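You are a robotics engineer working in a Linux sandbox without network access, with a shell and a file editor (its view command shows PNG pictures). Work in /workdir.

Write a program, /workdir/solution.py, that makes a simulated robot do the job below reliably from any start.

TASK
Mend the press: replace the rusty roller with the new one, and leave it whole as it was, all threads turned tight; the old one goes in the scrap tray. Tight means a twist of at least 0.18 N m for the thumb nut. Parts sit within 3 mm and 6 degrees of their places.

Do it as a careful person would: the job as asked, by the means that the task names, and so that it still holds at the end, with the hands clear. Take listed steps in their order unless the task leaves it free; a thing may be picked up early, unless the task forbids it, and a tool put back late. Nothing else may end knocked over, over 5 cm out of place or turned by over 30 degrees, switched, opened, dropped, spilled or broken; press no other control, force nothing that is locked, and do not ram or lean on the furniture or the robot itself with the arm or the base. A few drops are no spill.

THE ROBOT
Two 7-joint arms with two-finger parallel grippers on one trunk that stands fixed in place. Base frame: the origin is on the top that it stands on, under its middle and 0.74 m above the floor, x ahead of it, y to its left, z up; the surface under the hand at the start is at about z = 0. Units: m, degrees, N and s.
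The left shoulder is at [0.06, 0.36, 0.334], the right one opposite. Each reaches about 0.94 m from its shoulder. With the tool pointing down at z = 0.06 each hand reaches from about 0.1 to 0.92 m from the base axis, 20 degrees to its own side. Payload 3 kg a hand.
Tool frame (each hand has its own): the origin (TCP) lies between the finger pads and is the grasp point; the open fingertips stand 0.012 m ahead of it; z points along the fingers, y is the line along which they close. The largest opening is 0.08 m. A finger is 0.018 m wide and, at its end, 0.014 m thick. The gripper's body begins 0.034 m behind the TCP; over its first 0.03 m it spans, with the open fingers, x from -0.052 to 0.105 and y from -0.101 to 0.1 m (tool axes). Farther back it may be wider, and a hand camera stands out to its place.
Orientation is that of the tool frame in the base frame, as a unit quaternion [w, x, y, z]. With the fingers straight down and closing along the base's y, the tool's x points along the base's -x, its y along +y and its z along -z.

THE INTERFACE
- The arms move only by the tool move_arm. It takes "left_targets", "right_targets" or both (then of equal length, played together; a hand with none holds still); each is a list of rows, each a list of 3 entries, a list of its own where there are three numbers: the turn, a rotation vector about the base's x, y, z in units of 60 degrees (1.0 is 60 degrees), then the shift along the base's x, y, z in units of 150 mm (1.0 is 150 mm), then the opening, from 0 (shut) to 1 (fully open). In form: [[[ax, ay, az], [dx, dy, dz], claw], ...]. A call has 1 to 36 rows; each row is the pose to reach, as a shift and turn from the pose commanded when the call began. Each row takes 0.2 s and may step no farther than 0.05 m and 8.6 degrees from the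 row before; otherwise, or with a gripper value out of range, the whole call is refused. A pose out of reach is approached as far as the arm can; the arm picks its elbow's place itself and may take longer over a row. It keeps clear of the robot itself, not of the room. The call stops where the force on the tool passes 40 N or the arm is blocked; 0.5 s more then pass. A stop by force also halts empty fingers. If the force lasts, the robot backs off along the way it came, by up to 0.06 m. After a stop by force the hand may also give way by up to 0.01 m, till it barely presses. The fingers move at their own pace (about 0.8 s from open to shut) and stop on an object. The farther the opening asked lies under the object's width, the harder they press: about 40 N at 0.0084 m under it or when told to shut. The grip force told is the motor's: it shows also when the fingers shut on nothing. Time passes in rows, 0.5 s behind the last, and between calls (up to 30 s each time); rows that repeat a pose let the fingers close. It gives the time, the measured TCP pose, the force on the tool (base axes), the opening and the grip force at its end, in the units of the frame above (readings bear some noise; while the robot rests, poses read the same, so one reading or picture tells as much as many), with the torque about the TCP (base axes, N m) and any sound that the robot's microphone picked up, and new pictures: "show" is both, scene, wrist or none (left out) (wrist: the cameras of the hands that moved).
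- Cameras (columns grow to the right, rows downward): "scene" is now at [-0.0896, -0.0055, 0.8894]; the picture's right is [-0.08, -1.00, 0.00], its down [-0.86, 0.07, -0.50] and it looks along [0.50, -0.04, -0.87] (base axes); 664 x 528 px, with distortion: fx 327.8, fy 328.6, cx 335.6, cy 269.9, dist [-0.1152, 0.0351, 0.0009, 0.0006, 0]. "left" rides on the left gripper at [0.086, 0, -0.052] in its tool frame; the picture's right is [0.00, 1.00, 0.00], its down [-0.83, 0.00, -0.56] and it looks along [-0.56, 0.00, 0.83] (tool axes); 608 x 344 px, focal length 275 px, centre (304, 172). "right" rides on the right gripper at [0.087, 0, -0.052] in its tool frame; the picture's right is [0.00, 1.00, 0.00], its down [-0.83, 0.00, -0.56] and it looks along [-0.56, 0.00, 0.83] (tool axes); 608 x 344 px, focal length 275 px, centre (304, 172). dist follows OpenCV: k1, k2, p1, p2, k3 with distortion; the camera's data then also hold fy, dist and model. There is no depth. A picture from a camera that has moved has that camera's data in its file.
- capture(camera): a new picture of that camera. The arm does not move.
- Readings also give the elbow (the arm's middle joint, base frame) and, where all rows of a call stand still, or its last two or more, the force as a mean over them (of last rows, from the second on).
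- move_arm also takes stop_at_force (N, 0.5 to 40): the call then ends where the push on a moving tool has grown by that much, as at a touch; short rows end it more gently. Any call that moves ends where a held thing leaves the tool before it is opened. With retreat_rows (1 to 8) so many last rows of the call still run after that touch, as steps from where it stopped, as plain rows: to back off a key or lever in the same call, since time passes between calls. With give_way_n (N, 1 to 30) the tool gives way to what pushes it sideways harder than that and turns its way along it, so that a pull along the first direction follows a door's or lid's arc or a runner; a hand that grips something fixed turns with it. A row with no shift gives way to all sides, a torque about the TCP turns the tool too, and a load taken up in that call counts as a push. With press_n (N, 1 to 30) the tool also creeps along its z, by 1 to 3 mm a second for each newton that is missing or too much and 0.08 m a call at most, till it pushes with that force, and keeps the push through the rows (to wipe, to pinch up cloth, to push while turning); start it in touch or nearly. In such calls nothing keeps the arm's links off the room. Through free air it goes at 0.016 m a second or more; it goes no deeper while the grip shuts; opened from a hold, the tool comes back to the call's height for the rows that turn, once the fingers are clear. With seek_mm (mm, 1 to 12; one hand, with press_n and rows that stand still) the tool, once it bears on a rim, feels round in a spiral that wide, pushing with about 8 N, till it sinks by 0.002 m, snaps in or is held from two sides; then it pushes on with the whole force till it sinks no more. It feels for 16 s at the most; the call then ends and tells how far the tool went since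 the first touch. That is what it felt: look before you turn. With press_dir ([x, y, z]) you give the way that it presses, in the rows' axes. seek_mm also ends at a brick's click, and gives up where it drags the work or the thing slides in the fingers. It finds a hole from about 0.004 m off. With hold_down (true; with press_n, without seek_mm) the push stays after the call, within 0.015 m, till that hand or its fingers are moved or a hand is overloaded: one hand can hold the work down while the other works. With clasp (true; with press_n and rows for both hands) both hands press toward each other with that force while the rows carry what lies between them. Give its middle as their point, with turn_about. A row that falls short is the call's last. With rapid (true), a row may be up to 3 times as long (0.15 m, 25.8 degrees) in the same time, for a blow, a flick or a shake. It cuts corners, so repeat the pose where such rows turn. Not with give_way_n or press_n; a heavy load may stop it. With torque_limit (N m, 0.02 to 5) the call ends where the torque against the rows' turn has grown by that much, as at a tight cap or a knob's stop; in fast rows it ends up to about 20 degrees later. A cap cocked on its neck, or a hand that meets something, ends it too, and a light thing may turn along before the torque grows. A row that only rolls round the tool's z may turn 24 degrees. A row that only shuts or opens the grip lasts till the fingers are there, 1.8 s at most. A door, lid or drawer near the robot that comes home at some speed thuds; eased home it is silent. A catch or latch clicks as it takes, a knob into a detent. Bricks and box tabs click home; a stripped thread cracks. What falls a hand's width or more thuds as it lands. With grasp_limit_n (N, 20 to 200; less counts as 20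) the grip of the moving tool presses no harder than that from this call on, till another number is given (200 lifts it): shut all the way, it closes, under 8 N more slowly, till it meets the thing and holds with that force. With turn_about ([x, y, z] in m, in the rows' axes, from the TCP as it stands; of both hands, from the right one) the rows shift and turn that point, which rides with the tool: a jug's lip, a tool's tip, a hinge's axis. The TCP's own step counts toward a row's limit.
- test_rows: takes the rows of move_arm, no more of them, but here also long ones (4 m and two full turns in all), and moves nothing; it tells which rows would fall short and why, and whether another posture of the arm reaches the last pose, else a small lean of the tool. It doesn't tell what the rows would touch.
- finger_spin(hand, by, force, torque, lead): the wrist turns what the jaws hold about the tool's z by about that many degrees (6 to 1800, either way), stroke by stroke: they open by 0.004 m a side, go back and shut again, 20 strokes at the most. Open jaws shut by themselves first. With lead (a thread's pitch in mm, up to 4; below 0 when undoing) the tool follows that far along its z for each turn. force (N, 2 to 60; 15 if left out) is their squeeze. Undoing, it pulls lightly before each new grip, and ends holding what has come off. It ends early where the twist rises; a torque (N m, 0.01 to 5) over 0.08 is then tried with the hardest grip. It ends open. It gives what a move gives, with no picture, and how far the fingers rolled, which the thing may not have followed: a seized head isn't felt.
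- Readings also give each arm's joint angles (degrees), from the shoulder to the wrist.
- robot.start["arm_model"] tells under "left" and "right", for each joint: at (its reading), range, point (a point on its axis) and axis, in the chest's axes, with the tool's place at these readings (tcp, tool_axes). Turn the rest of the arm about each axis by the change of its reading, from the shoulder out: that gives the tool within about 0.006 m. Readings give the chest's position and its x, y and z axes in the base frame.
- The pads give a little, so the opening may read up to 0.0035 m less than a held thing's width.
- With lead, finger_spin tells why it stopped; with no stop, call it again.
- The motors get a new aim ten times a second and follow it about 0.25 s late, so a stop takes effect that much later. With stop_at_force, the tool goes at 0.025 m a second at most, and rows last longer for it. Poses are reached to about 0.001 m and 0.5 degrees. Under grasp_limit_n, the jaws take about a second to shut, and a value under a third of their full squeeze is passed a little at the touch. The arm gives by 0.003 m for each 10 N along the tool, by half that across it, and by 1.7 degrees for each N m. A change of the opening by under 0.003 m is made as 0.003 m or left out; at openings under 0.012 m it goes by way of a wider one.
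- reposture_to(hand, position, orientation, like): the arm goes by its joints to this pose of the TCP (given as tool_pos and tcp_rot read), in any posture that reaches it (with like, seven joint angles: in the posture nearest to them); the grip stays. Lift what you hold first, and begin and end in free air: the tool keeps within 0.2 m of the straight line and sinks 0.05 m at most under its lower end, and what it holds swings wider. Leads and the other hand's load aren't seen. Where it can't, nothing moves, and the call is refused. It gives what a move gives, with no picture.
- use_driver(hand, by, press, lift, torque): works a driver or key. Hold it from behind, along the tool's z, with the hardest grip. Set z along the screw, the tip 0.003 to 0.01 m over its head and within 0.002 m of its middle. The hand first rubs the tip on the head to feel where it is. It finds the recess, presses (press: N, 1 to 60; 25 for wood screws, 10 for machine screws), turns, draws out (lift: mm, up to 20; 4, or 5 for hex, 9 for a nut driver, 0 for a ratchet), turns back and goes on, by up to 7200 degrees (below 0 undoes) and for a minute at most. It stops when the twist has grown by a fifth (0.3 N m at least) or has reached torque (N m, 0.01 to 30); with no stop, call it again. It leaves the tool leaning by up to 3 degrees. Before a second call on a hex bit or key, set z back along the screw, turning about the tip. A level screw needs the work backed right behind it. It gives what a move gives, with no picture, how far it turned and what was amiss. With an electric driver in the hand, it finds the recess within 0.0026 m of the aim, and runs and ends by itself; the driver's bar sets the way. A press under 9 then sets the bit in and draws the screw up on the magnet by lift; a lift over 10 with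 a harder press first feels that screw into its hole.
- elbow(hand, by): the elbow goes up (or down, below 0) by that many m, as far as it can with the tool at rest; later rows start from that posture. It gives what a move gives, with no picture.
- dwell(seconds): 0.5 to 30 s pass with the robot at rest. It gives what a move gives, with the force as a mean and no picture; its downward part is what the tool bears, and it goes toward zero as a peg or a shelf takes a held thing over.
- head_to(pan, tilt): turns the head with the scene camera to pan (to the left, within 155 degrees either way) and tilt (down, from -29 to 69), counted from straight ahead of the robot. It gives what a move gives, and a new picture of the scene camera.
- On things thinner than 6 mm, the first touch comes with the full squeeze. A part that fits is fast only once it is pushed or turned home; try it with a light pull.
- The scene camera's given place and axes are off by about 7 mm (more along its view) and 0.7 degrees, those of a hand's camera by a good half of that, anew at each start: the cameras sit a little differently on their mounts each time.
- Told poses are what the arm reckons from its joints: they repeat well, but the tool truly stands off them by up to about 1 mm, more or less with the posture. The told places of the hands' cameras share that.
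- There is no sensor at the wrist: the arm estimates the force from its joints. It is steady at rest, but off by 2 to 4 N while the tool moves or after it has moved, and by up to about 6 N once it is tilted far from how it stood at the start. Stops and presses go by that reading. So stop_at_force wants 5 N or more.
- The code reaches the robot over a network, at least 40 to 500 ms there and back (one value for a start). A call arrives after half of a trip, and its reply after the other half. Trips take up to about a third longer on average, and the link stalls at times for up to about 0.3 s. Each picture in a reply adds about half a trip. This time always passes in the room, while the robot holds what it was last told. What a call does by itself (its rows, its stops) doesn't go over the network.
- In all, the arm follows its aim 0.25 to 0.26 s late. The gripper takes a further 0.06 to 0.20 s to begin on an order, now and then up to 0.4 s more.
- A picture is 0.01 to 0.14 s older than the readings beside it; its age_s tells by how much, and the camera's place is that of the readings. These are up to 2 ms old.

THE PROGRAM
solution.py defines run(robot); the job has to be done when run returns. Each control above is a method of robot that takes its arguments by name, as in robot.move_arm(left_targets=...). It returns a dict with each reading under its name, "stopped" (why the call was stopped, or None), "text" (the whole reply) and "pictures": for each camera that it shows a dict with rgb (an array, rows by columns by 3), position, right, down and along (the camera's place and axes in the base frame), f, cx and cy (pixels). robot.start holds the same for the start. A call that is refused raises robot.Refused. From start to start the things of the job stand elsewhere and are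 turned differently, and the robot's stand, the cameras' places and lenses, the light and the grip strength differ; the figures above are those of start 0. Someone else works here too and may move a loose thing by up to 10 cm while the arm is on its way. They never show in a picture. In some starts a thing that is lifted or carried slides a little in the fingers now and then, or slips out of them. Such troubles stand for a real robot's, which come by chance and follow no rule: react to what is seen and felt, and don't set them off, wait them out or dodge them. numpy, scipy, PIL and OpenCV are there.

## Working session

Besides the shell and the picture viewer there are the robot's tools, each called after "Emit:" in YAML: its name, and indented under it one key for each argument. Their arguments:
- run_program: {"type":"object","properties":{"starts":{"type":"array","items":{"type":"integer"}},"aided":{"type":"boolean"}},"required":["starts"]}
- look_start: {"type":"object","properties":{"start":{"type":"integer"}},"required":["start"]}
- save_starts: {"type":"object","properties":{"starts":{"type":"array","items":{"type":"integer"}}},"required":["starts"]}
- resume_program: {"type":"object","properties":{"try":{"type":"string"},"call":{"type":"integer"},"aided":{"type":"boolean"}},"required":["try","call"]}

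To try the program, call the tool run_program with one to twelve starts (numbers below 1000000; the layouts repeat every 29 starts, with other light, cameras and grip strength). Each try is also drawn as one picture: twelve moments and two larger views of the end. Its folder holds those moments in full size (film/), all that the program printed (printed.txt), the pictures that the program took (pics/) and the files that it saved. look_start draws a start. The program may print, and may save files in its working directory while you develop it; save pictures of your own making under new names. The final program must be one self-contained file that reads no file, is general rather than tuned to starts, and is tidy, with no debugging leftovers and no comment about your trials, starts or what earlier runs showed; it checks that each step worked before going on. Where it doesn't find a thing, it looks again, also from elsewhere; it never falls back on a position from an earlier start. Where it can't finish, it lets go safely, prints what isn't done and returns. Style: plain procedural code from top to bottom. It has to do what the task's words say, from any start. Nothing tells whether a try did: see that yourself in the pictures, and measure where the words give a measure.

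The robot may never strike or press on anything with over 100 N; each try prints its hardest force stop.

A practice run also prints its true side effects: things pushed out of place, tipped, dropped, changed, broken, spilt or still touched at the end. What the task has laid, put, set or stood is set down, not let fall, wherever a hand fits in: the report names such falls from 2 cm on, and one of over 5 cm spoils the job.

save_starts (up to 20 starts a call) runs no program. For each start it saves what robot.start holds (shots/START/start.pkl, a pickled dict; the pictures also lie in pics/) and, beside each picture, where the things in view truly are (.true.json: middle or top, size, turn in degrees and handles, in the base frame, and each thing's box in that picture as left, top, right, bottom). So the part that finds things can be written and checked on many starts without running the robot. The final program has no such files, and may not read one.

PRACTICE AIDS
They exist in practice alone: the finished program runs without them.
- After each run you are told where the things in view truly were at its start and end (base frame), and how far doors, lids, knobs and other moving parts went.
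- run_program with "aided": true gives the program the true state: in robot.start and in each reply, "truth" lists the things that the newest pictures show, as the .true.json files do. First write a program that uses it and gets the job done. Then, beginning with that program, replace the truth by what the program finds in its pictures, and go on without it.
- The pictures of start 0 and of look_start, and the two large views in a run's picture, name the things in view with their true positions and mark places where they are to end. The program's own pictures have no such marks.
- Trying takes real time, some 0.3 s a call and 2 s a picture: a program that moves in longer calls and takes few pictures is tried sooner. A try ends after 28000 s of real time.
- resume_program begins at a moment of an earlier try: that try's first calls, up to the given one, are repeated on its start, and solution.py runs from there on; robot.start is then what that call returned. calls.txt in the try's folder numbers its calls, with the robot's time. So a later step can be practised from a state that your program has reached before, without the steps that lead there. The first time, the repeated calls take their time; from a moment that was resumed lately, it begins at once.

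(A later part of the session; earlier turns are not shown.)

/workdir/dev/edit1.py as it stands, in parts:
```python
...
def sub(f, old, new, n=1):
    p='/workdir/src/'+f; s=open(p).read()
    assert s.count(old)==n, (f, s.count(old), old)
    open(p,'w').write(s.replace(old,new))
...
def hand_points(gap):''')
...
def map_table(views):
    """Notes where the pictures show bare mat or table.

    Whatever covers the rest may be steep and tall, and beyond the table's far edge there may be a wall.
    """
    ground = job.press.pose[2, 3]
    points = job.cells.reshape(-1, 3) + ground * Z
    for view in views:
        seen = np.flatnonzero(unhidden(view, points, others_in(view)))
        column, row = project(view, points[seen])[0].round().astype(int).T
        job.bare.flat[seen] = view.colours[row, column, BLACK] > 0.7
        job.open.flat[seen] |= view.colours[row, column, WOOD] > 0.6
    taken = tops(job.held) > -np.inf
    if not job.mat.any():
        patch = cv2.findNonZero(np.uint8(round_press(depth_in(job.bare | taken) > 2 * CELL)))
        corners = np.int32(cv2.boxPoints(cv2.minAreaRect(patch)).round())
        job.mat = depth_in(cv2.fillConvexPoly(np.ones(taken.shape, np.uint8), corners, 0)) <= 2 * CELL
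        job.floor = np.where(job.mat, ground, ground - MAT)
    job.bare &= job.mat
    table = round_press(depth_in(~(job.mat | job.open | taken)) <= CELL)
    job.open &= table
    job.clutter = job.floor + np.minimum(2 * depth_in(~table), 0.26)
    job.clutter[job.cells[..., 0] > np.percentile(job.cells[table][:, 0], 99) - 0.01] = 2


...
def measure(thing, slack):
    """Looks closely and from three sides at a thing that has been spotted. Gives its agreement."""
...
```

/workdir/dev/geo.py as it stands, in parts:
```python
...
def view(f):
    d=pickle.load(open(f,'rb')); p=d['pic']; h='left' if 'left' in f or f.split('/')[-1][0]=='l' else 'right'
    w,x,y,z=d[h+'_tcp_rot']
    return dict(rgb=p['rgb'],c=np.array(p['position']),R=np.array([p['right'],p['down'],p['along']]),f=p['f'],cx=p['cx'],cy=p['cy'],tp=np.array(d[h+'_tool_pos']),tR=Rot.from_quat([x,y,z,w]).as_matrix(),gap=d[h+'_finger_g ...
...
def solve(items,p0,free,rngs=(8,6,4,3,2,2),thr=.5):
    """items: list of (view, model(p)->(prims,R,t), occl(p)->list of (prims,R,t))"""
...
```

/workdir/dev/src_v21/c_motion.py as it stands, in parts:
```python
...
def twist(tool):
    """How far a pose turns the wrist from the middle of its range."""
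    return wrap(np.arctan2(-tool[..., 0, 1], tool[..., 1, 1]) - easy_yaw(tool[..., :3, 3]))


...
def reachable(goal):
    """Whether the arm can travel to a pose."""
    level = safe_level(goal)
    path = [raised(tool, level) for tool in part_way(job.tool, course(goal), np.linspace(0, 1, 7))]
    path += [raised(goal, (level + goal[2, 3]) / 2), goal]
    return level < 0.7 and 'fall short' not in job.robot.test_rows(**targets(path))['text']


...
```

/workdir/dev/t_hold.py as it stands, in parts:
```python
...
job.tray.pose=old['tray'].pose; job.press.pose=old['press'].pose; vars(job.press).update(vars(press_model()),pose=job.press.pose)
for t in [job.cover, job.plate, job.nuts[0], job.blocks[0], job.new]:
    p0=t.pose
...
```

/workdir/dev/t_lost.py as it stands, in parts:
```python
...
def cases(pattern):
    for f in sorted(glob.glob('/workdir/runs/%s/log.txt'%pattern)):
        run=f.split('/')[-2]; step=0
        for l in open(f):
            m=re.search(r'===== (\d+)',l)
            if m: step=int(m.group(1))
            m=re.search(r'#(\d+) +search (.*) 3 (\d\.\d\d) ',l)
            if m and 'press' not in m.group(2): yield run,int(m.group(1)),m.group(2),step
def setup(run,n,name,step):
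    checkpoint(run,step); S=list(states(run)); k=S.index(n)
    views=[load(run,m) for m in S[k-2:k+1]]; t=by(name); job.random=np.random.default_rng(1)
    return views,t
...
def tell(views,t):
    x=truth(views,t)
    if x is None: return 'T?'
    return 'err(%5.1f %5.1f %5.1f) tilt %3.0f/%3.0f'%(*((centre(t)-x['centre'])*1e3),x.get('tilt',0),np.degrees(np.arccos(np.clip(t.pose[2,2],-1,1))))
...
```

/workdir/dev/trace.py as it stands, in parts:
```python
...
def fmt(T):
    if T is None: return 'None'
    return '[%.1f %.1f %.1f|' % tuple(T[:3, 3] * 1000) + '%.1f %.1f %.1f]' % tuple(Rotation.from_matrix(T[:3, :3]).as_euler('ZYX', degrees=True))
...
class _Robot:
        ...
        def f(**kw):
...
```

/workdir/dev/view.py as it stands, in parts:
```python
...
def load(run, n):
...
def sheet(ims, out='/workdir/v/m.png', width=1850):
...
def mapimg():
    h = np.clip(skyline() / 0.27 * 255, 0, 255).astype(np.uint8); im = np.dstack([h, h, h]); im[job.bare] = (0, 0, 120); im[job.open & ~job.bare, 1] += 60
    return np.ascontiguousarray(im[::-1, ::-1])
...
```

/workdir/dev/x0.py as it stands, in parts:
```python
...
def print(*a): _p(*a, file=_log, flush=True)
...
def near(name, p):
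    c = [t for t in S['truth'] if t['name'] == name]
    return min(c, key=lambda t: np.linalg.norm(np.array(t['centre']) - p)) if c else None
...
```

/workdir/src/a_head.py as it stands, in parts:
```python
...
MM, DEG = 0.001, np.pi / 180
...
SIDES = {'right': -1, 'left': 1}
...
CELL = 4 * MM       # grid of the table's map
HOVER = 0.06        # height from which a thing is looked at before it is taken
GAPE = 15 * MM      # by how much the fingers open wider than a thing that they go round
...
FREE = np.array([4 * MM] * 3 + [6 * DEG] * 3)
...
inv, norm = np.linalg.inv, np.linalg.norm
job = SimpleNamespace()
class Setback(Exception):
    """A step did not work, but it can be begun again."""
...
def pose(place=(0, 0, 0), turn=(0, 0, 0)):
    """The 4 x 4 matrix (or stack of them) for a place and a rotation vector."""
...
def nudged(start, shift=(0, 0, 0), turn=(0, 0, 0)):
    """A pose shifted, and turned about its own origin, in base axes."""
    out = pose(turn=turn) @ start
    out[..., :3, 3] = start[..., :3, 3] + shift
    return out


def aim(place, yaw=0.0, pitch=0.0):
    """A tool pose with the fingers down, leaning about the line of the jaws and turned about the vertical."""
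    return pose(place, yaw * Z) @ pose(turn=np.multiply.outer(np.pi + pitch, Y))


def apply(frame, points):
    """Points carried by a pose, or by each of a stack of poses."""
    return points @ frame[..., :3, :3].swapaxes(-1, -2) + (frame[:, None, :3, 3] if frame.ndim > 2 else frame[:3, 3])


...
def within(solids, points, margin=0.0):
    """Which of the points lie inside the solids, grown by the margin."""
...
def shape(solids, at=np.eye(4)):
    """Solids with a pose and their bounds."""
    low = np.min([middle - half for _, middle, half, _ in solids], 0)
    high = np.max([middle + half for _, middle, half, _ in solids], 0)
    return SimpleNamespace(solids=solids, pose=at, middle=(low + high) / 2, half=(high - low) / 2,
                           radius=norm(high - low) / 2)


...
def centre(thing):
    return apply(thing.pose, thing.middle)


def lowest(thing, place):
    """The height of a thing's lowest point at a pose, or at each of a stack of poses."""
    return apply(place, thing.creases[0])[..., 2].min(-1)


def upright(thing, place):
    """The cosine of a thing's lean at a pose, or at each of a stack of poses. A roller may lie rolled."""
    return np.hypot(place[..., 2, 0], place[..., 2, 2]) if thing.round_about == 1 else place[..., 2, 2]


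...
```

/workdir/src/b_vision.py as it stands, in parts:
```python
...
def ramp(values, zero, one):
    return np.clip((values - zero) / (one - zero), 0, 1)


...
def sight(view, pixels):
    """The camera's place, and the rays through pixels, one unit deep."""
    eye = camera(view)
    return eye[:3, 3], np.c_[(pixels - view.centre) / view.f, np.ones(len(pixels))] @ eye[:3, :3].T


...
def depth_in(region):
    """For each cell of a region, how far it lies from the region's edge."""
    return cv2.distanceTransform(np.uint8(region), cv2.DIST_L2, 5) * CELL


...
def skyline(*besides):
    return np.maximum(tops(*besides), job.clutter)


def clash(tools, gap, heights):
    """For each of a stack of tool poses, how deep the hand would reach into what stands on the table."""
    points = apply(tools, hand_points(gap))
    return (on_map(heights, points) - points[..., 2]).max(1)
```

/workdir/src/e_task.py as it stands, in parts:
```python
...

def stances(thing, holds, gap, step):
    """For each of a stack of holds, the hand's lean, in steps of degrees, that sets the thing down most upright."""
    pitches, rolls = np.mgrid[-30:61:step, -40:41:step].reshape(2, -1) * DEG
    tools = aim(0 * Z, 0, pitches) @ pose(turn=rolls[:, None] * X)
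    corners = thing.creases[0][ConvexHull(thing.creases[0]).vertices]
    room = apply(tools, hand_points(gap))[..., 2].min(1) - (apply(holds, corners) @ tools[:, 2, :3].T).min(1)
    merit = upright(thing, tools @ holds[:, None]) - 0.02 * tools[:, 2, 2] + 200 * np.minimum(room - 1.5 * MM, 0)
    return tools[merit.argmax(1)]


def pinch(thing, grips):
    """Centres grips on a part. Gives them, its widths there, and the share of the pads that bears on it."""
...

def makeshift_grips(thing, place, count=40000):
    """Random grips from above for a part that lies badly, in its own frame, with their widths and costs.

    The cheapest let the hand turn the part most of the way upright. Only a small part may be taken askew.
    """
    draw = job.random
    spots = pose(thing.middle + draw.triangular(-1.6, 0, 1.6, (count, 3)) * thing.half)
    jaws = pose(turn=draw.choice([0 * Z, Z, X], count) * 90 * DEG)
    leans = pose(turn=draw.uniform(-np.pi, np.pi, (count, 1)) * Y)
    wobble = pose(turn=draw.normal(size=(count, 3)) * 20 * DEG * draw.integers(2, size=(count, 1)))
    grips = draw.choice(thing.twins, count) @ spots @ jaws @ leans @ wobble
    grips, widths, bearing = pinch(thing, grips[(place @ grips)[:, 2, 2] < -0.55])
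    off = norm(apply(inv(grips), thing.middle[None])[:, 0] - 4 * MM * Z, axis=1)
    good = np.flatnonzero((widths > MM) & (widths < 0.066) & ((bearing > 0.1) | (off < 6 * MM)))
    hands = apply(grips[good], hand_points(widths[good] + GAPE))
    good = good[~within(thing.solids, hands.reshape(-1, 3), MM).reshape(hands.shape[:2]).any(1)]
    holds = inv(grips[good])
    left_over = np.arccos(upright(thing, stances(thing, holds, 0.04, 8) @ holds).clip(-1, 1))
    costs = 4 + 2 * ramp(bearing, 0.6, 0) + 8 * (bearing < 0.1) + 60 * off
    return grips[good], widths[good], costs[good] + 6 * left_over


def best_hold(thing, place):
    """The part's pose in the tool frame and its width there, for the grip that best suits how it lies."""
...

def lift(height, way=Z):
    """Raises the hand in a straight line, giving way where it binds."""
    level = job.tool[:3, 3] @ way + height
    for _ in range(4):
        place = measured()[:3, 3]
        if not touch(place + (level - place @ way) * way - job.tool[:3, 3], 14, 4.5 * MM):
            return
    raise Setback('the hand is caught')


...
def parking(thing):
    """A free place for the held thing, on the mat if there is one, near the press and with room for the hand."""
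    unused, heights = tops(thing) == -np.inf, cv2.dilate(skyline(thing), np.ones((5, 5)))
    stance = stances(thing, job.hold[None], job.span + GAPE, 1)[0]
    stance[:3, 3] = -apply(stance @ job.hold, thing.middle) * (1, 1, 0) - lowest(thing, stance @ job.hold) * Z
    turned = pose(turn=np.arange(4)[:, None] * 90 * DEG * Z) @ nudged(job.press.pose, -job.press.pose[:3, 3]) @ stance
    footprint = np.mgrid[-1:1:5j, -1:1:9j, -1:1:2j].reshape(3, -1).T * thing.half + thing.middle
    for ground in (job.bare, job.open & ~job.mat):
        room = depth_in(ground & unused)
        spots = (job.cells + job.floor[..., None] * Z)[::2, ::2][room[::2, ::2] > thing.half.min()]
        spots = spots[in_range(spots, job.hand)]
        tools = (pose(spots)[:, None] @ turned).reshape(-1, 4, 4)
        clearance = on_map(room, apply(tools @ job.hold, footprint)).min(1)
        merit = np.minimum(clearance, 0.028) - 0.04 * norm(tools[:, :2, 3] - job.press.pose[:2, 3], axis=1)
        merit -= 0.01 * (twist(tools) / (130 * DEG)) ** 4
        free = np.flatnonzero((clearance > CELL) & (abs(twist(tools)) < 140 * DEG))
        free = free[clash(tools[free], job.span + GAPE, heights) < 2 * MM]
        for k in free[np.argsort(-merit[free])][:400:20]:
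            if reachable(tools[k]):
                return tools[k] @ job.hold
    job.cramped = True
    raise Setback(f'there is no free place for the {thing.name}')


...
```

```bash
cd /workdir/dev; python3 - <<'E'
from edit1 import *
sub(E,'''def stances(thing, holds, gap, step):
    """For each of a stack of holds, the hand's lean, in steps of degrees, that sets the thing down most upright."""
    pitches, rolls = np.mgrid[-30:61:step, -40:41:step].reshape(2, -1) * DEG
    tools = aim(0 * Z, 0, pitches) @ pose(turn=rolls[:, None] * X)
''','''def stances(thing, holds, gap, most, step):
    """For each of a stack of holds, the lean of the hand that sets the thing down most upright. Angles in degrees."""
    pitches, rolls = np.mgrid[-30:61:step, -36:37:step].reshape(2, -1) * DEG
    tools = aim(0 * Z, 0, pitches) @ pose(turn=rolls[:, None] * X)
    tools = tools[tools[:, 2, 2] < -np.cos(most * DEG)]
''')
sub(E,"stances(thing, holds, 0.04, 8)","stances(thing, holds, 0.04, 52, 4)")
sub(E,"costs[good] + 6 * left_over","costs[good] + 12 * left_over")
sub(E,"    costs = 4 + 2 * ramp(bearing, 0.6, 0) + 8 * (bearing < 0.1) + 60 * off\n","    costs = 8 + 4 * (place @ grips)[:, 2, 2] + 2 * ramp(bearing, 0.6, 0) + 8 * (bearing < 0.1) + 60 * off\n")
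s=open('/workdir/src/'+E).read(); a=s.index("    stance = stances("); b=s.index("        room = depth_in(ground & unused)")
sub(E,s[a:b],'''    footprint = np.mgrid[-1:1:5j, -1:1:9j, -1:1:2j].reshape(3, -1).T * thing.half + thing.middle
    sides = pose(turn=np.arange(4)[:, None] * 90 * DEG * Z) @ nudged(job.press.pose, -job.press.pose[:3, 3])
    for most, ground in ((most, ground) for most in (52, 30) for ground in (job.bare, job.open & ~job.mat)):
        stance = stances(thing, job.hold[None], job.span + GAPE, most, 1)[0]
        stance[:3, 3] = -apply(stance @ job.hold, thing.middle) * (1, 1, 0) - lowest(thing, stance @ job.hold) * Z
''')
sub(E,"(pose(spots)[:, None] @ turned)","(pose(spots)[:, None] @ sides @ stance)")
t=open('t_hold.py').read(); a=t.index("for t in [job.cover")
open('t_hold2.py','w').write(t[:a]+'''
for t in [job.nuts[0], job.blocks[0]]:
    p0=t.pose
    for nm,turn in (('x90',90*DEG*X),('y90',90*DEG*Y),('y51',50.7*DEG*Y),('180',180*DEG*X)):
        out=[]; t0=time.time()
        for yaw in range(0,360,60):
            P=p0@pose(turn=yaw*DEG*Z)@pose(turn=turn); P=nudged(P,(apply(p0,t.middle)-apply(P,t.middle))); P=nudged(P,(job.press.pose[2,3]-lowest(t,P))*Z); t.pose=P
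            h,w=best_hold(t,P); tool=P@inv(h); job.held,job.hold,job.span=t,h,w; Q=parking(t); job.held=None
            out.append('w%.0f t%.0f z%.0f>%.0f(%.0f)'%(w*1e3,np.degrees(np.arccos(-tool[2,2])),tool[2,3]*1e3-9,np.degrees(np.arccos(np.clip(upright(t,Q),-1,1))),np.degrees(np.arccos(np.clip(-(Q@inv(h))[2,2],-1,1)))))
        print(t.name[-5:],nm,' | '.join(out),'%.1fs'%((time.time()-t0)/6))
    t.pose=p0
''')
E
python3 t_hold2.py; python3 t_hold.py | grep -v -E 'nut|block'
```

```text
b nut x90 w26 t21 z19>20(49) | w26 t23 z20>17(50) | w12 t45 z23>56(34) | w26 t11 z19>55(25) | w26 t12 z18>54(47) | w12 t10 z33>56(34) 2.2s
b nut y90 w26 t27 z23>41(48) | w12 t29 z31>56(34) | w26 t12 z17>57(21) | w12 t13 z33>56(34) | w28 t19 z17>31(47) | w26 t15 z23>27(51) 2.1s
b nut y51 w27 t51 z18>0(0) | w27 t15 z24>19(27) | w26 t8 z18>17(26) | w26 t29 z20>26(48) | w26 t19 z24>5(27) | w26 t14 z22>1(42) 2.3s
b nut 180 w26 t21 z16>110(49) | w26 t20 z17>113(47) | w26 t13 z16>116(51) | w26 t7 z16>122(51) | w26 t11 z15>118(51) | w26 t13 z15>117(50) 2.0s
block x90 w24 t3 z25>36(51) | w24 t12 z20>28(50) | w24 t22 z23>17(51) | w24 t15 z25>26(49) | w24 t2 z20>37(51) | w24 t1 z18>40(51) 1.8s
block y90 w21 t22 z20>21(47) | w21 t12 z22>27(51) | w21 t13 z28>26(51) | w21 t5 z24>34(51) | w21 t14 z30>25(51) | w21 t21 z22>22(47) 1.9s
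block y51 w21 t4 z20>0(46) | w21 t9 z23>1(41) | w21 t14 z29>7(30) | w21 t2 z21>1(48) | w21 t0 z24>1(50) | w21 t16 z23>0(34) 2.2s
block 180 w21 t23 z19>109(48) | w21 t22 z20>110(48) | w21 t18 z23>112(50) | w21 t25 z23>107(48) | w21 t12 z22>117(51) | w21 t21 z18>111(48) 2.0s
cover                up   w14 tooltilt 0 z 55 ok -> parked tilt 0 tooltilt 0  1.7s
cover                x90  w14 tooltilt 34 z 117 regrip -> parked tilt 5 tooltilt 51  1.5s
cover                y90  w55 tooltilt 52 z 42 regrip -> parked tilt 8 tooltilt 30  1.5s
cover                180  w3 tooltilt 40 z 62 regrip -> parked tilt 88 tooltilt 52  1.5s
cover                y30  w14 tooltilt 30 z 68 ok -> parked tilt 0 tooltilt 0  1.5s
cover                x30  w14 tooltilt 30 z 88 ok -> parked tilt 0 tooltilt 0  1.4s
top plate            up   w14 tooltilt 0 z 31 ok -> parked tilt 0 tooltilt 0  0.7s
top plate            x90  w13 tooltilt 41 z 97 regrip -> parked tilt 0 tooltilt 49  1.1s
top plate            y90  w37 tooltilt 25 z 37 regrip -> parked tilt 14 tooltilt 51  0.9s
top plate            180  w37 tooltilt 26 z 32 regrip -> parked tilt 103 tooltilt 52  0.9s
top plate            y30  w14 tooltilt 30 z 44 ok -> parked tilt 0 tooltilt 0  0.7s
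top plate            x30  w14 tooltilt 30 z 64 ok -> parked tilt 0 tooltilt 0  0.7s
new roller           up   w32 tooltilt 0 z 28 ok -> parked tilt 0 tooltilt 0  1.5s
new roller           x90  w32 tooltilt 56 z 86 regrip -> parked tilt 0 tooltilt 34  1.4s
new roller           y90  w32 tooltilt 9 z 30 regrip -> parked tilt 0 tooltilt 9  1.5s
new roller           180  w32 tooltilt 8 z 29 ok -> parked tilt 0 tooltilt 5  1.7s
new roller           y30  w32 tooltilt 12 z 26 regrip -> parked tilt 0 tooltilt 12  1.4s
new roller           x30  w32 tooltilt 30 z 53 ok -> parked tilt 0 tooltilt 0  1.3s
```

```bash
cd /workdir/dev; python3 - <<'E'
from edit1 import *
s=open('/workdir/src/'+E).read(); a=s.index("def makeshift_grips("); b=s.index("def lift(")
sub(E,s[a:b],'''def crowding(tools, widths, heights):
    """A cost for tool poses in which the open hand comes near what stands on the table."""
    costs = 0
    for margin in (1, 3):
        depth = clash(tools, widths + GAPE, cv2.dilate(heights, np.ones((margin, margin))))
        costs += (10 * ramp(depth, -MM, 0.02) ** 0.5 + 200 * np.maximum(depth, 0)) / margin ** 2
    return costs


def judge(thing, grips, heights):
    """Those of many grips that can hold a part where it lies, its widths there, and their costs.

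    The cheapest let the hand turn the part most of the way upright. Only a small part may be taken askew.
    """
    grips, widths, bearing = pinch(thing, grips[(thing.pose @ grips)[:, 2, 2] < -0.55])
    off = norm(apply(inv(grips), thing.middle[None])[:, 0] - 4 * MM * Z, axis=1)
    good = np.flatnonzero((widths > MM) & (widths < 0.066) & ((bearing > 0.15) | (off < 6 * MM)))
    hands = apply(grips[good], hand_points(widths[good] + GAPE))
    good = good[~within(thing.solids, hands.reshape(-1, 3), MM).reshape(hands.shape[:2]).any(1)]
    costs = (2 * ramp(bearing, 0.6, 0) + 8 * (bearing < 0.15) + 60 * off)[good]
    grips, widths, holds, tools = grips[good], widths[good], inv(grips[good]), thing.pose @ grips[good]
    costs += 12 * np.arccos(upright(thing, stances(thing, holds, 0.04, 52, 4) @ holds).clip(-1, 1))
    return grips, widths, costs + 8 + 4 * tools[:, 2, 2] + crowding(tools, widths, heights)


def makeshift_grips(thing, heights, count=20000):
    """Grips for a part that lies badly, with widths and costs: random ones, then more near the best of them."""
    draw = job.random
    spots = pose(thing.middle + draw.triangular(-1.5, 0, 1.5, (count, 3)) * thing.half)
    jaws = pose(turn=draw.choice([0 * Z, Z, X], count) * 90 * DEG)
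    leans = pose(turn=draw.uniform(-np.pi, np.pi, (count, 1)) * Y)
    wobble = pose(turn=draw.normal(size=(count, 3)) * 20 * DEG * draw.integers(2, size=(count, 1)))
    grips = draw.choice(thing.twins, count) @ spots @ jaws @ leans @ wobble
    found = [judge(thing, grips, heights)]
    for scale in (1, 0.5):
        grips, _, costs = found[-1]
        best = np.tile(grips[np.argsort(costs)[:60]], (30, 1, 1))
        best = np.vstack([best, best @ pose(turn=np.pi * Z)])
        steps = draw.normal(size=(len(best), 3)) * scale
        found.append(judge(thing, best @ pose(steps * (3 * MM, 0, 3 * MM), steps * 12 * DEG * Y), heights))
    return found


def best_hold(thing, place):
    """The part's pose in the tool frame and its width there, for the grip that best suits how it lies."""
    grips = pose(turn=np.arange(0, 360, 15 if thing.round_about == 2 else 180)[:, None] * DEG * Z) @ thing.grip
    costs = (thing.round_about is None) * (twist(job.press.pose @ thing.seat @ grips) / (150 * DEG)) ** 4
    widths, heights = np.full(len(grips), thing.width), skyline(thing)
    if not thing.seated:
        proper = grips, widths, costs + crowding(place @ grips, widths, heights)
        grips, widths, costs = map(np.concatenate, zip(proper, *makeshift_grips(thing, heights)))
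    tools = place @ grips
    costs += (twist(tools) / (130 * DEG)) ** 4 + job.setbacks * np.sin(7 * twist(tools) + job.setbacks) / 8
    free = (tools[:, 2, 2] < -0.55) & (clash(tools @ pose(-HOVER * Z), widths + GAPE, heights) < 0)
    for _ in range(25):
        k = np.where(free, costs, np.inf).argmin()
        if free[k] and reachable(tools[k]):
            return inv(grips[k]), widths[k]
        free &= np.einsum('nij,ij->n', tools[:, :3, :3], tools[k, :3, :3]) < 2.95
    job.cramped = True
    raise Setback(f'the hand cannot get at the {thing.name}')


''')
E
python3 t_hold2.py; python3 t_hold.py | grep -v -E 'nut|block'
```

```text
b nut x90 w26 t22 z20>18(50) | w26 t24 z20>17(50) | w16 t2 z25>67(23) | w26 t9 z22>55(26) | w26 t11 z21>41(50) | w16 t7 z25>67(23) 3.4s
b nut y90 w26 t41 z22>22(27) | w12 t18 z32>56(34) | w26 t12 z17>53(26) | w26 t26 z23>34(50) | w26 t27 z21>38(25) | w26 t13 z19>30(47) 3.2s
b nut y51 w26 t19 z24>5(46) | w26 t19 z25>15(27) | w26 t13 z23>12(26) | w26 t18 z24>15(47) | w26 t20 z24>0(33) | w26 t5 z19>1(45) 3.2s
b nut 180 w26 t25 z17>106(49) | w26 t24 z17>105(51) | w26 t24 z16>107(49) | w26 t21 z16>109(50) | w26 t23 z18>107(50) | w26 t24 z16>105(51) 3.4s
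block x90 w24 t7 z25>33(50) | w24 t14 z21>26(50) | w24 t27 z28>13(50) | w24 t17 z27>22(51) | w24 t5 z25>34(51) | w24 t4 z23>35(51) 2.3s
block y90 w21 t26 z24>14(50) | w21 t15 z25>24(51) | w21 t15 z26>25(51) | w21 t5 z24>34(51) | w21 t11 z25>28(51) | w21 t20 z24>21(49) 2.6s
block y51 w21 t5 z19>1(45) | w21 t25 z25>0(26) | w21 t15 z29>5(30) | w21 t25 z24>0(26) | w21 t1 z24>1(49) | w21 t5 z23>1(45) 2.7s
block 180 w21 t24 z18>105(51) | w21 t23 z17>110(47) | w21 t20 z18>110(50) | w21 t24 z18>106(50) | w21 t23 z17>111(46) | w21 t20 z17>111(49) 2.5s
cover                up   w14 tooltilt 0 z 55 ok -> parked tilt 0 tooltilt 0  3.0s
cover                x90  w3 tooltilt 29 z 103 regrip -> parked tilt 10 tooltilt 51  2.8s
cover                y90  w55 tooltilt 35 z 52 regrip -> parked tilt 4 tooltilt 51  2.8s
cover                180  w3 tooltilt 41 z 58 regrip -> parked tilt 88 tooltilt 52  3.0s
cover                y30  w14 tooltilt 30 z 68 ok -> parked tilt 0 tooltilt 0  3.0s
cover                x30  w14 tooltilt 30 z 88 ok -> parked tilt 0 tooltilt 0  2.8s
top plate            up   w14 tooltilt 0 z 31 ok -> parked tilt 0 tooltilt 0  1.8s
top plate            x90  w13 tooltilt 44 z 84 regrip -> parked tilt 1 tooltilt 45  1.7s
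top plate            y90  w37 tooltilt 40 z 46 regrip -> parked tilt 1 tooltilt 49  1.7s
top plate            180  w64 tooltilt 23 z 33 regrip -> parked tilt 105 tooltilt 52  1.7s
top plate            y30  w14 tooltilt 30 z 44 ok -> parked tilt 0 tooltilt 0  1.8s
top plate            x30  w14 tooltilt 30 z 64 ok -> parked tilt 0 tooltilt 0  2.0s
new roller           up   w32 tooltilt 0 z 28 ok -> parked tilt 0 tooltilt 0  3.7s
new roller           x90  w32 tooltilt 44 z 95 regrip -> parked tilt 1 tooltilt 45  3.0s
new roller           y90  w32 tooltilt 5 z 29 ok -> parked tilt 0 tooltilt 2  3.4s
new roller           180  w32 tooltilt 6 z 29 ok -> parked tilt 0 tooltilt 2  3.6s
new roller           y30  w32 tooltilt 5 z 30 ok -> parked tilt 0 tooltilt 2  3.4s
new roller           x30  w32 tooltilt 30 z 53 ok -> parked tilt 0 tooltilt 0  3.4s
```

```bash
cd /workdir/dev; python3 - <<'E'
from edit1 import *
sub(E,"np.minimum(clearance, 0.028) - 0.04","np.minimum(clearance, 0.028 + 0.01 * job.setbacks) - 0.04")
E
python3 - <<'E'
from t_lost import *
c=[c for c in cases('021_start44')][0]
views,t=setup(*c); view.look_at=lambda *a: views; t.lost=True; view.reachable=lambda g: True
job.reply=pickle.load(open('/workdir/shots/0/start.pkl','rb'))
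for o in job.parts: pass
import types
new={x.name:x for x in job.parts}
print(measure(t,FREE),tell(views,t))
for job.hand in SIDES:
  for job.setbacks in (1,2):
    h,w=best_hold(t,t.pose); tool=t.pose@inv(h); print(job.hand,fmt(tool),w,clash(tool[None],w+GAPE,skyline(t)),pinch(t,inv(h)[None])[2])
im=cv2.resize(mapimg(),None,fx=3,fy=3,interpolation=0)
P=apply(tool,hand_points(w+GAPE)); P=P[P[:,2]<.12]
for p in P: cv2.circle(im,(int((449-(p[1]+.9)/CELL)*3),int((299-(p[0]+.2)/CELL)*3)),1,(255,0,0),-1)
sheet([im[200:800]])
E
```

```text
0.8264720406960975 err( -0.3  -0.1   0.5) tilt 109/110
right [464.2 45.6 27.0|-132.4 15.3 159.7] 0.022000000000000016 [0.01327858] [0.43333333]
right [464.2 45.4 27.2|-133.0 16.8 159.6] 0.022000000000000006 [0.01318332] [0.4]
left [464.4 45.7 27.3|47.9 -14.5 -159.8] 0.022000000000000013 [0.0128665] [0.4]
left [467.4 48.3 29.8|44.9 -22.1 -158.9] 0.022000000000000016 [0.01102607] [0.16666667]
```

View /workdir/v/m.png

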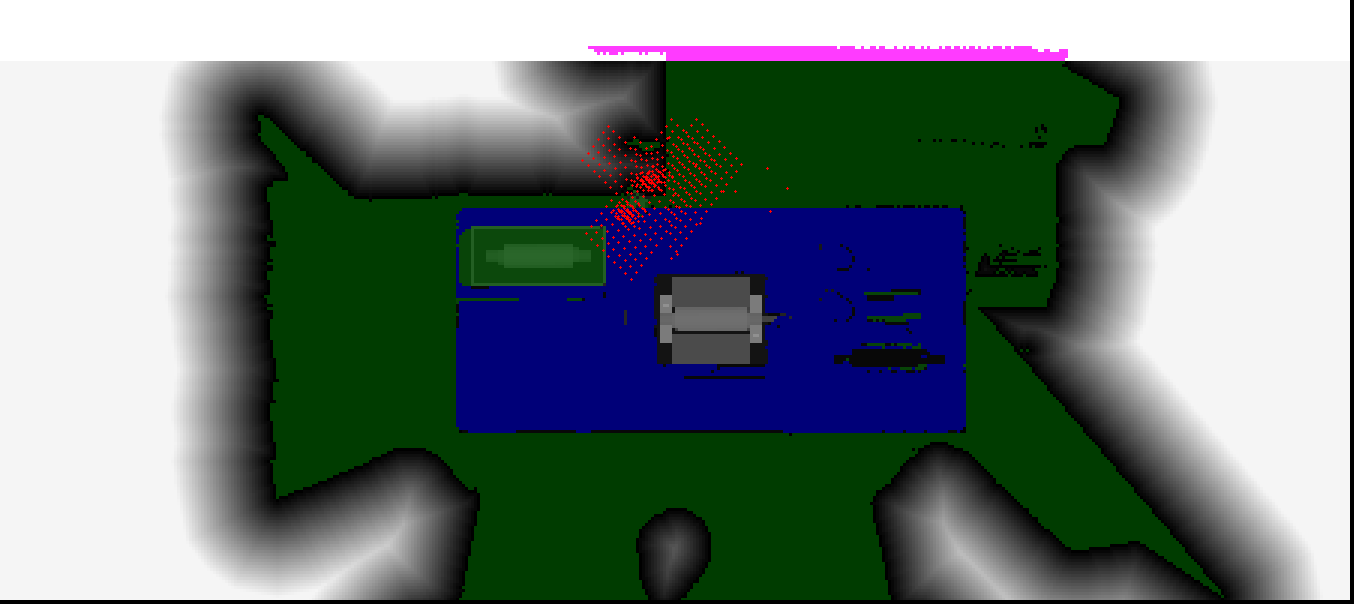

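```bash
cd /workdir/dev; python3 - <<'E'
from t_lost import *
run='021_start44'
vs=[load(run,n) for n in (268,273,278)]
# board's side edge: two pixels in view 268 and two in view 273 -> two planes -> line
def plane(v,px):
    o,r=sight(v,np.array(px,float)); n=np.cross(r[0],r[1]); return n/norm(n),o
n1,o1=plane(vs[0],[(877-612,777-600),(866-612,940-600)])
n2,o2=plane(vs[1],[(1518-1224,730-600),(1226-1224,893-600)])
d=np.cross(n1,n2); d/=norm(d); print('dir',d,'slope',d[2]/d[0])
p=np.linalg.solve(np.array([n1,n2,Z]),[n1@o1,n2@o2,0]); print('foot',p)
E
```

```text
dir [0.52905915 0.01087822 0.84851522] slope 1.6038192021688584
foot [0.467092   0.01070982 0.        ]
```

```bash
cd /workdir/dev; python3 - <<'E'
from edit1 import *
sub(B,"""    Whatever covers the rest may be steep and tall, and beyond the table's far edge there may be a wall.
""","""    Whatever covers the rest may be steep and tall. Behind the press it may be a board that leans back,
    and beyond the table's far edge there may be a wall.
""")
sub(B,"""    job.clutter = job.floor + np.minimum(2 * depth_in(~table), 0.26)
    job.clutter[job.cells[..., 0] > np.percentile(job.cells[table][:, 0], 99) - 0.01] = 2
""","""    ahead = job.cells[..., 0]
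    behind = ahead - np.maximum.accumulate(np.where(table | (ahead < centre(job.press)[0]), ahead, -1))
    job.clutter = job.floor + np.minimum(2 * np.maximum(depth_in(~table), behind), 0.26)
    job.clutter[ahead > np.percentile(ahead[table], 99) - 0.01] = 2
""")
E
cat > t_44.py <<'E'
from t_lost import *
c=[c for c in cases('021_start44')][0]
views,t=setup(*c); view.look_at=lambda *a: views; t.lost=True; view.reachable=lambda g: True
job.reply=pickle.load(open('/workdir/shots/0/start.pkl','rb'))
print(measure(t,FREE),tell(views,t))
for job.hand in list(SIDES)[::-1]:
  for job.setbacks in (1,2):
    h,w=best_hold(t,t.pose); tool=t.pose@inv(h); print(job.hand,fmt(tool),w,clash(tool[None],w+GAPE,skyline(t)),pinch(t,inv(h)[None])[2])
job.bare[:]=False
im=cv2.resize(mapimg(),None,fx=3,fy=3,interpolation=0)
P=apply(tool,hand_points(w+GAPE)); P=P[P[:,2]<.12]
for p in P: cv2.circle(im,(int((449-(p[1]+.9)/CELL)*3),int((299-(p[0]+.2)/CELL)*3)),1,(255,0,0),-1)
sheet([im[200:800]])
E
python3 t_44.py
```

```text
0.8264720406960975 err( -0.3  -0.1   0.5) tilt 109/110
left [458.2 37.8 26.7|41.0 -30.7 -157.1] 0.022000000000000013 [0.02534732] [0.16666667]
left [458.0 38.4 25.2|40.8 -31.1 -157.0] 0.022 [0.02263812] [0.3]
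right [461.1 39.7 30.0|39.3 -34.1 -156.2] 0.022000000000000002 [0.02506591] [0.16666667]
right [458.1 37.5 26.9|40.7 -31.2 -157.0] 0.022000000000000006 [0.02095769] [0.16666667]
```

View /workdir/v/m.png

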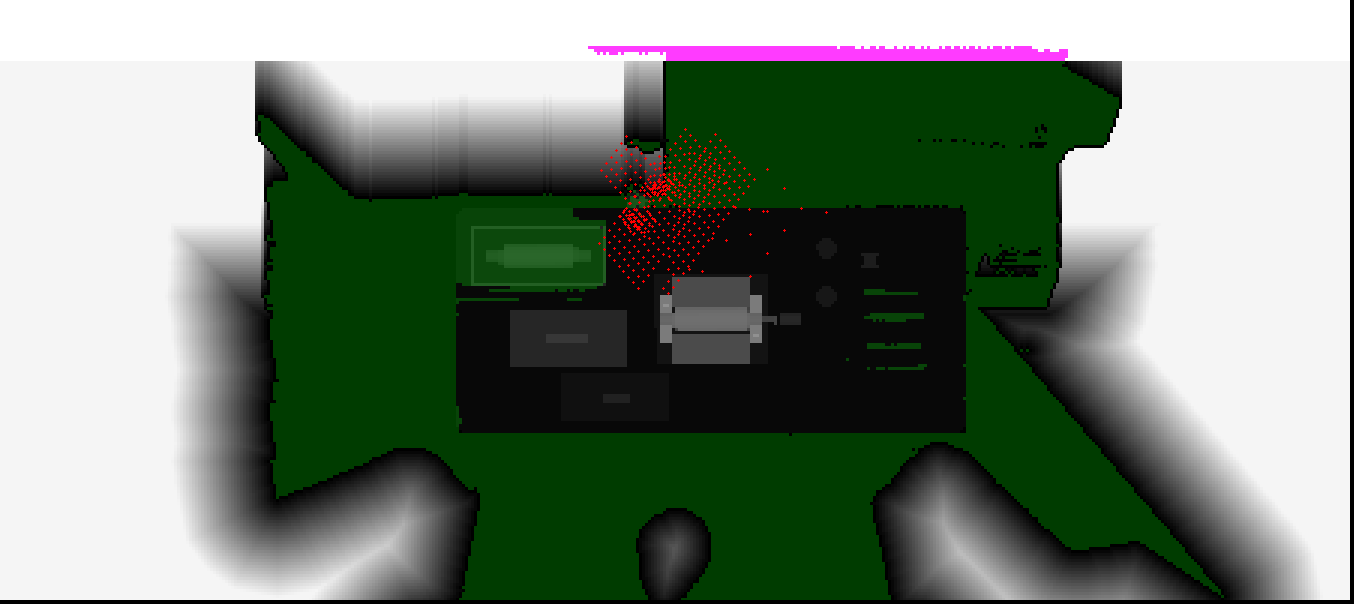

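```bash
cd /workdir/dev; python3 - <<'E'
from edit1 import *
s=open('/workdir/src/'+E).read(); a=s.index("    costs = 0\n    for margin"); b=s.index("def judge(")
sub(E,s[a:b],'''    into, near = (clash(tools, widths + GAPE, layer) + MM for layer in (heights, cv2.dilate(heights, np.ones((3, 3)))))
    return 3000 * into.clip(0) + 300 * near.clip(0, 0.01)


''')
sub(E,"* 20 * DEG * draw.integers(2","* 30 * DEG * draw.integers(2")
sub(E,"""        steps = draw.normal(size=(len(best), 3)) * scale
        found.append(judge(thing, best @ pose(steps * (3 * MM, 0, 3 * MM), steps * 12 * DEG * Y), heights))
""","""        shifts, turns = draw.normal(size=(2, len(best), 3)) * scale
        turns[::3] *= Y
        found.append(judge(thing, best @ pose(shifts * 3 * MM, turns * 12 * DEG), heights))
""")
sub(E,"        turns[::3] *= Y\n","        turns[draw.random(len(best)) < 0.6] *= Y\n")
sub(E,"    free = (tools[:, 2, 2] < -0.55) & (clash","    free = (costs < 100) & (tools[:, 2, 2] < -0.55) & (clash")
sub(E,"    for scale in (1, 0.5):\n        grips, _, costs","    for scale in (1, 1, 0.5):\n        grips, _, costs")
E
python3 t_44.py; python3 t_hold2.py
```

```text
0.8264720406960975 err( -0.3  -0.1   0.5) tilt 109/110
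left [456.4 47.3 24.5|175.9 14.5 -180.0] 0.026286705005436867 [-0.00145914] [0.]
left [460.3 46.5 26.8|178.5 18.2 -176.7] 0.02803266823407493 [-0.0054153] [0.03333333]
right [461.1 46.6 25.1|176.9 21.6 -174.8] 0.027600951742532402 [-0.00116525] [0.]
right [457.9 46.5 26.0|175.6 17.6 177.7] 0.028324582479182934 [-0.00130698] [0.]
b nut x90 w26 t22 z19>21(47) | w26 t23 z20>17(50) | w17 t11 z25>64(23) | w26 t4 z20>61(25) | w26 t11 z22>39(50) | w12 t0 z33>56(34) 4.1s
b nut y90 w16 t21 z25>62(23) | w12 t16 z32>56(34) | w26 t13 z20>52(25) | w12 t5 z33>56(34) | w26 t29 z24>35(26) | w26 t14 z21>26(50) 4.3s
b nut y51 w28 t32 z21>12(14) | w26 t10 z24>8(49) | w26 t14 z21>13(26) | w27 t17 z22>16(46) | w26 t18 z24>1(37) | w26 t6 z19>1(45) 4.6s
b nut 180 w26 t25 z17>105(50) | w26 t25 z18>105(50) | w26 t25 z16>105(50) | w26 t24 z17>107(49) | w26 t25 z17>105(50) | w26 t24 z18>106(50) 4.0s
block x90 w23 t13 z23>62(21) | w25 t15 z22>24(51) | w24 t25 z25>15(50) | w24 t18 z27>21(51) | w24 t6 z25>33(51) | w24 t5 z26>34(51) 2.6s
block y90 w21 t27 z25>13(50) | w21 t15 z25>24(51) | w21 t13 z25>27(50) | w21 t6 z25>33(51) | w21 t13 z25>26(51) | w21 t21 z23>18(51) 2.8s
block y51 w21 t9 z19>1(41) | w21 t25 z25>0(26) | w21 t19 z33>2(30) | w21 t1 z22>1(49) | w21 t5 z24>1(45) | w21 t5 z23>1(45) 2.9s
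block 180 w21 t23 z18>106(51) | w21 t13 z20>117(50) | w21 t23 z23>107(50) | w21 t24 z18>105(51) | w21 t13 z19>117(50) | w21 t22 z23>108(50) 2.9s
```

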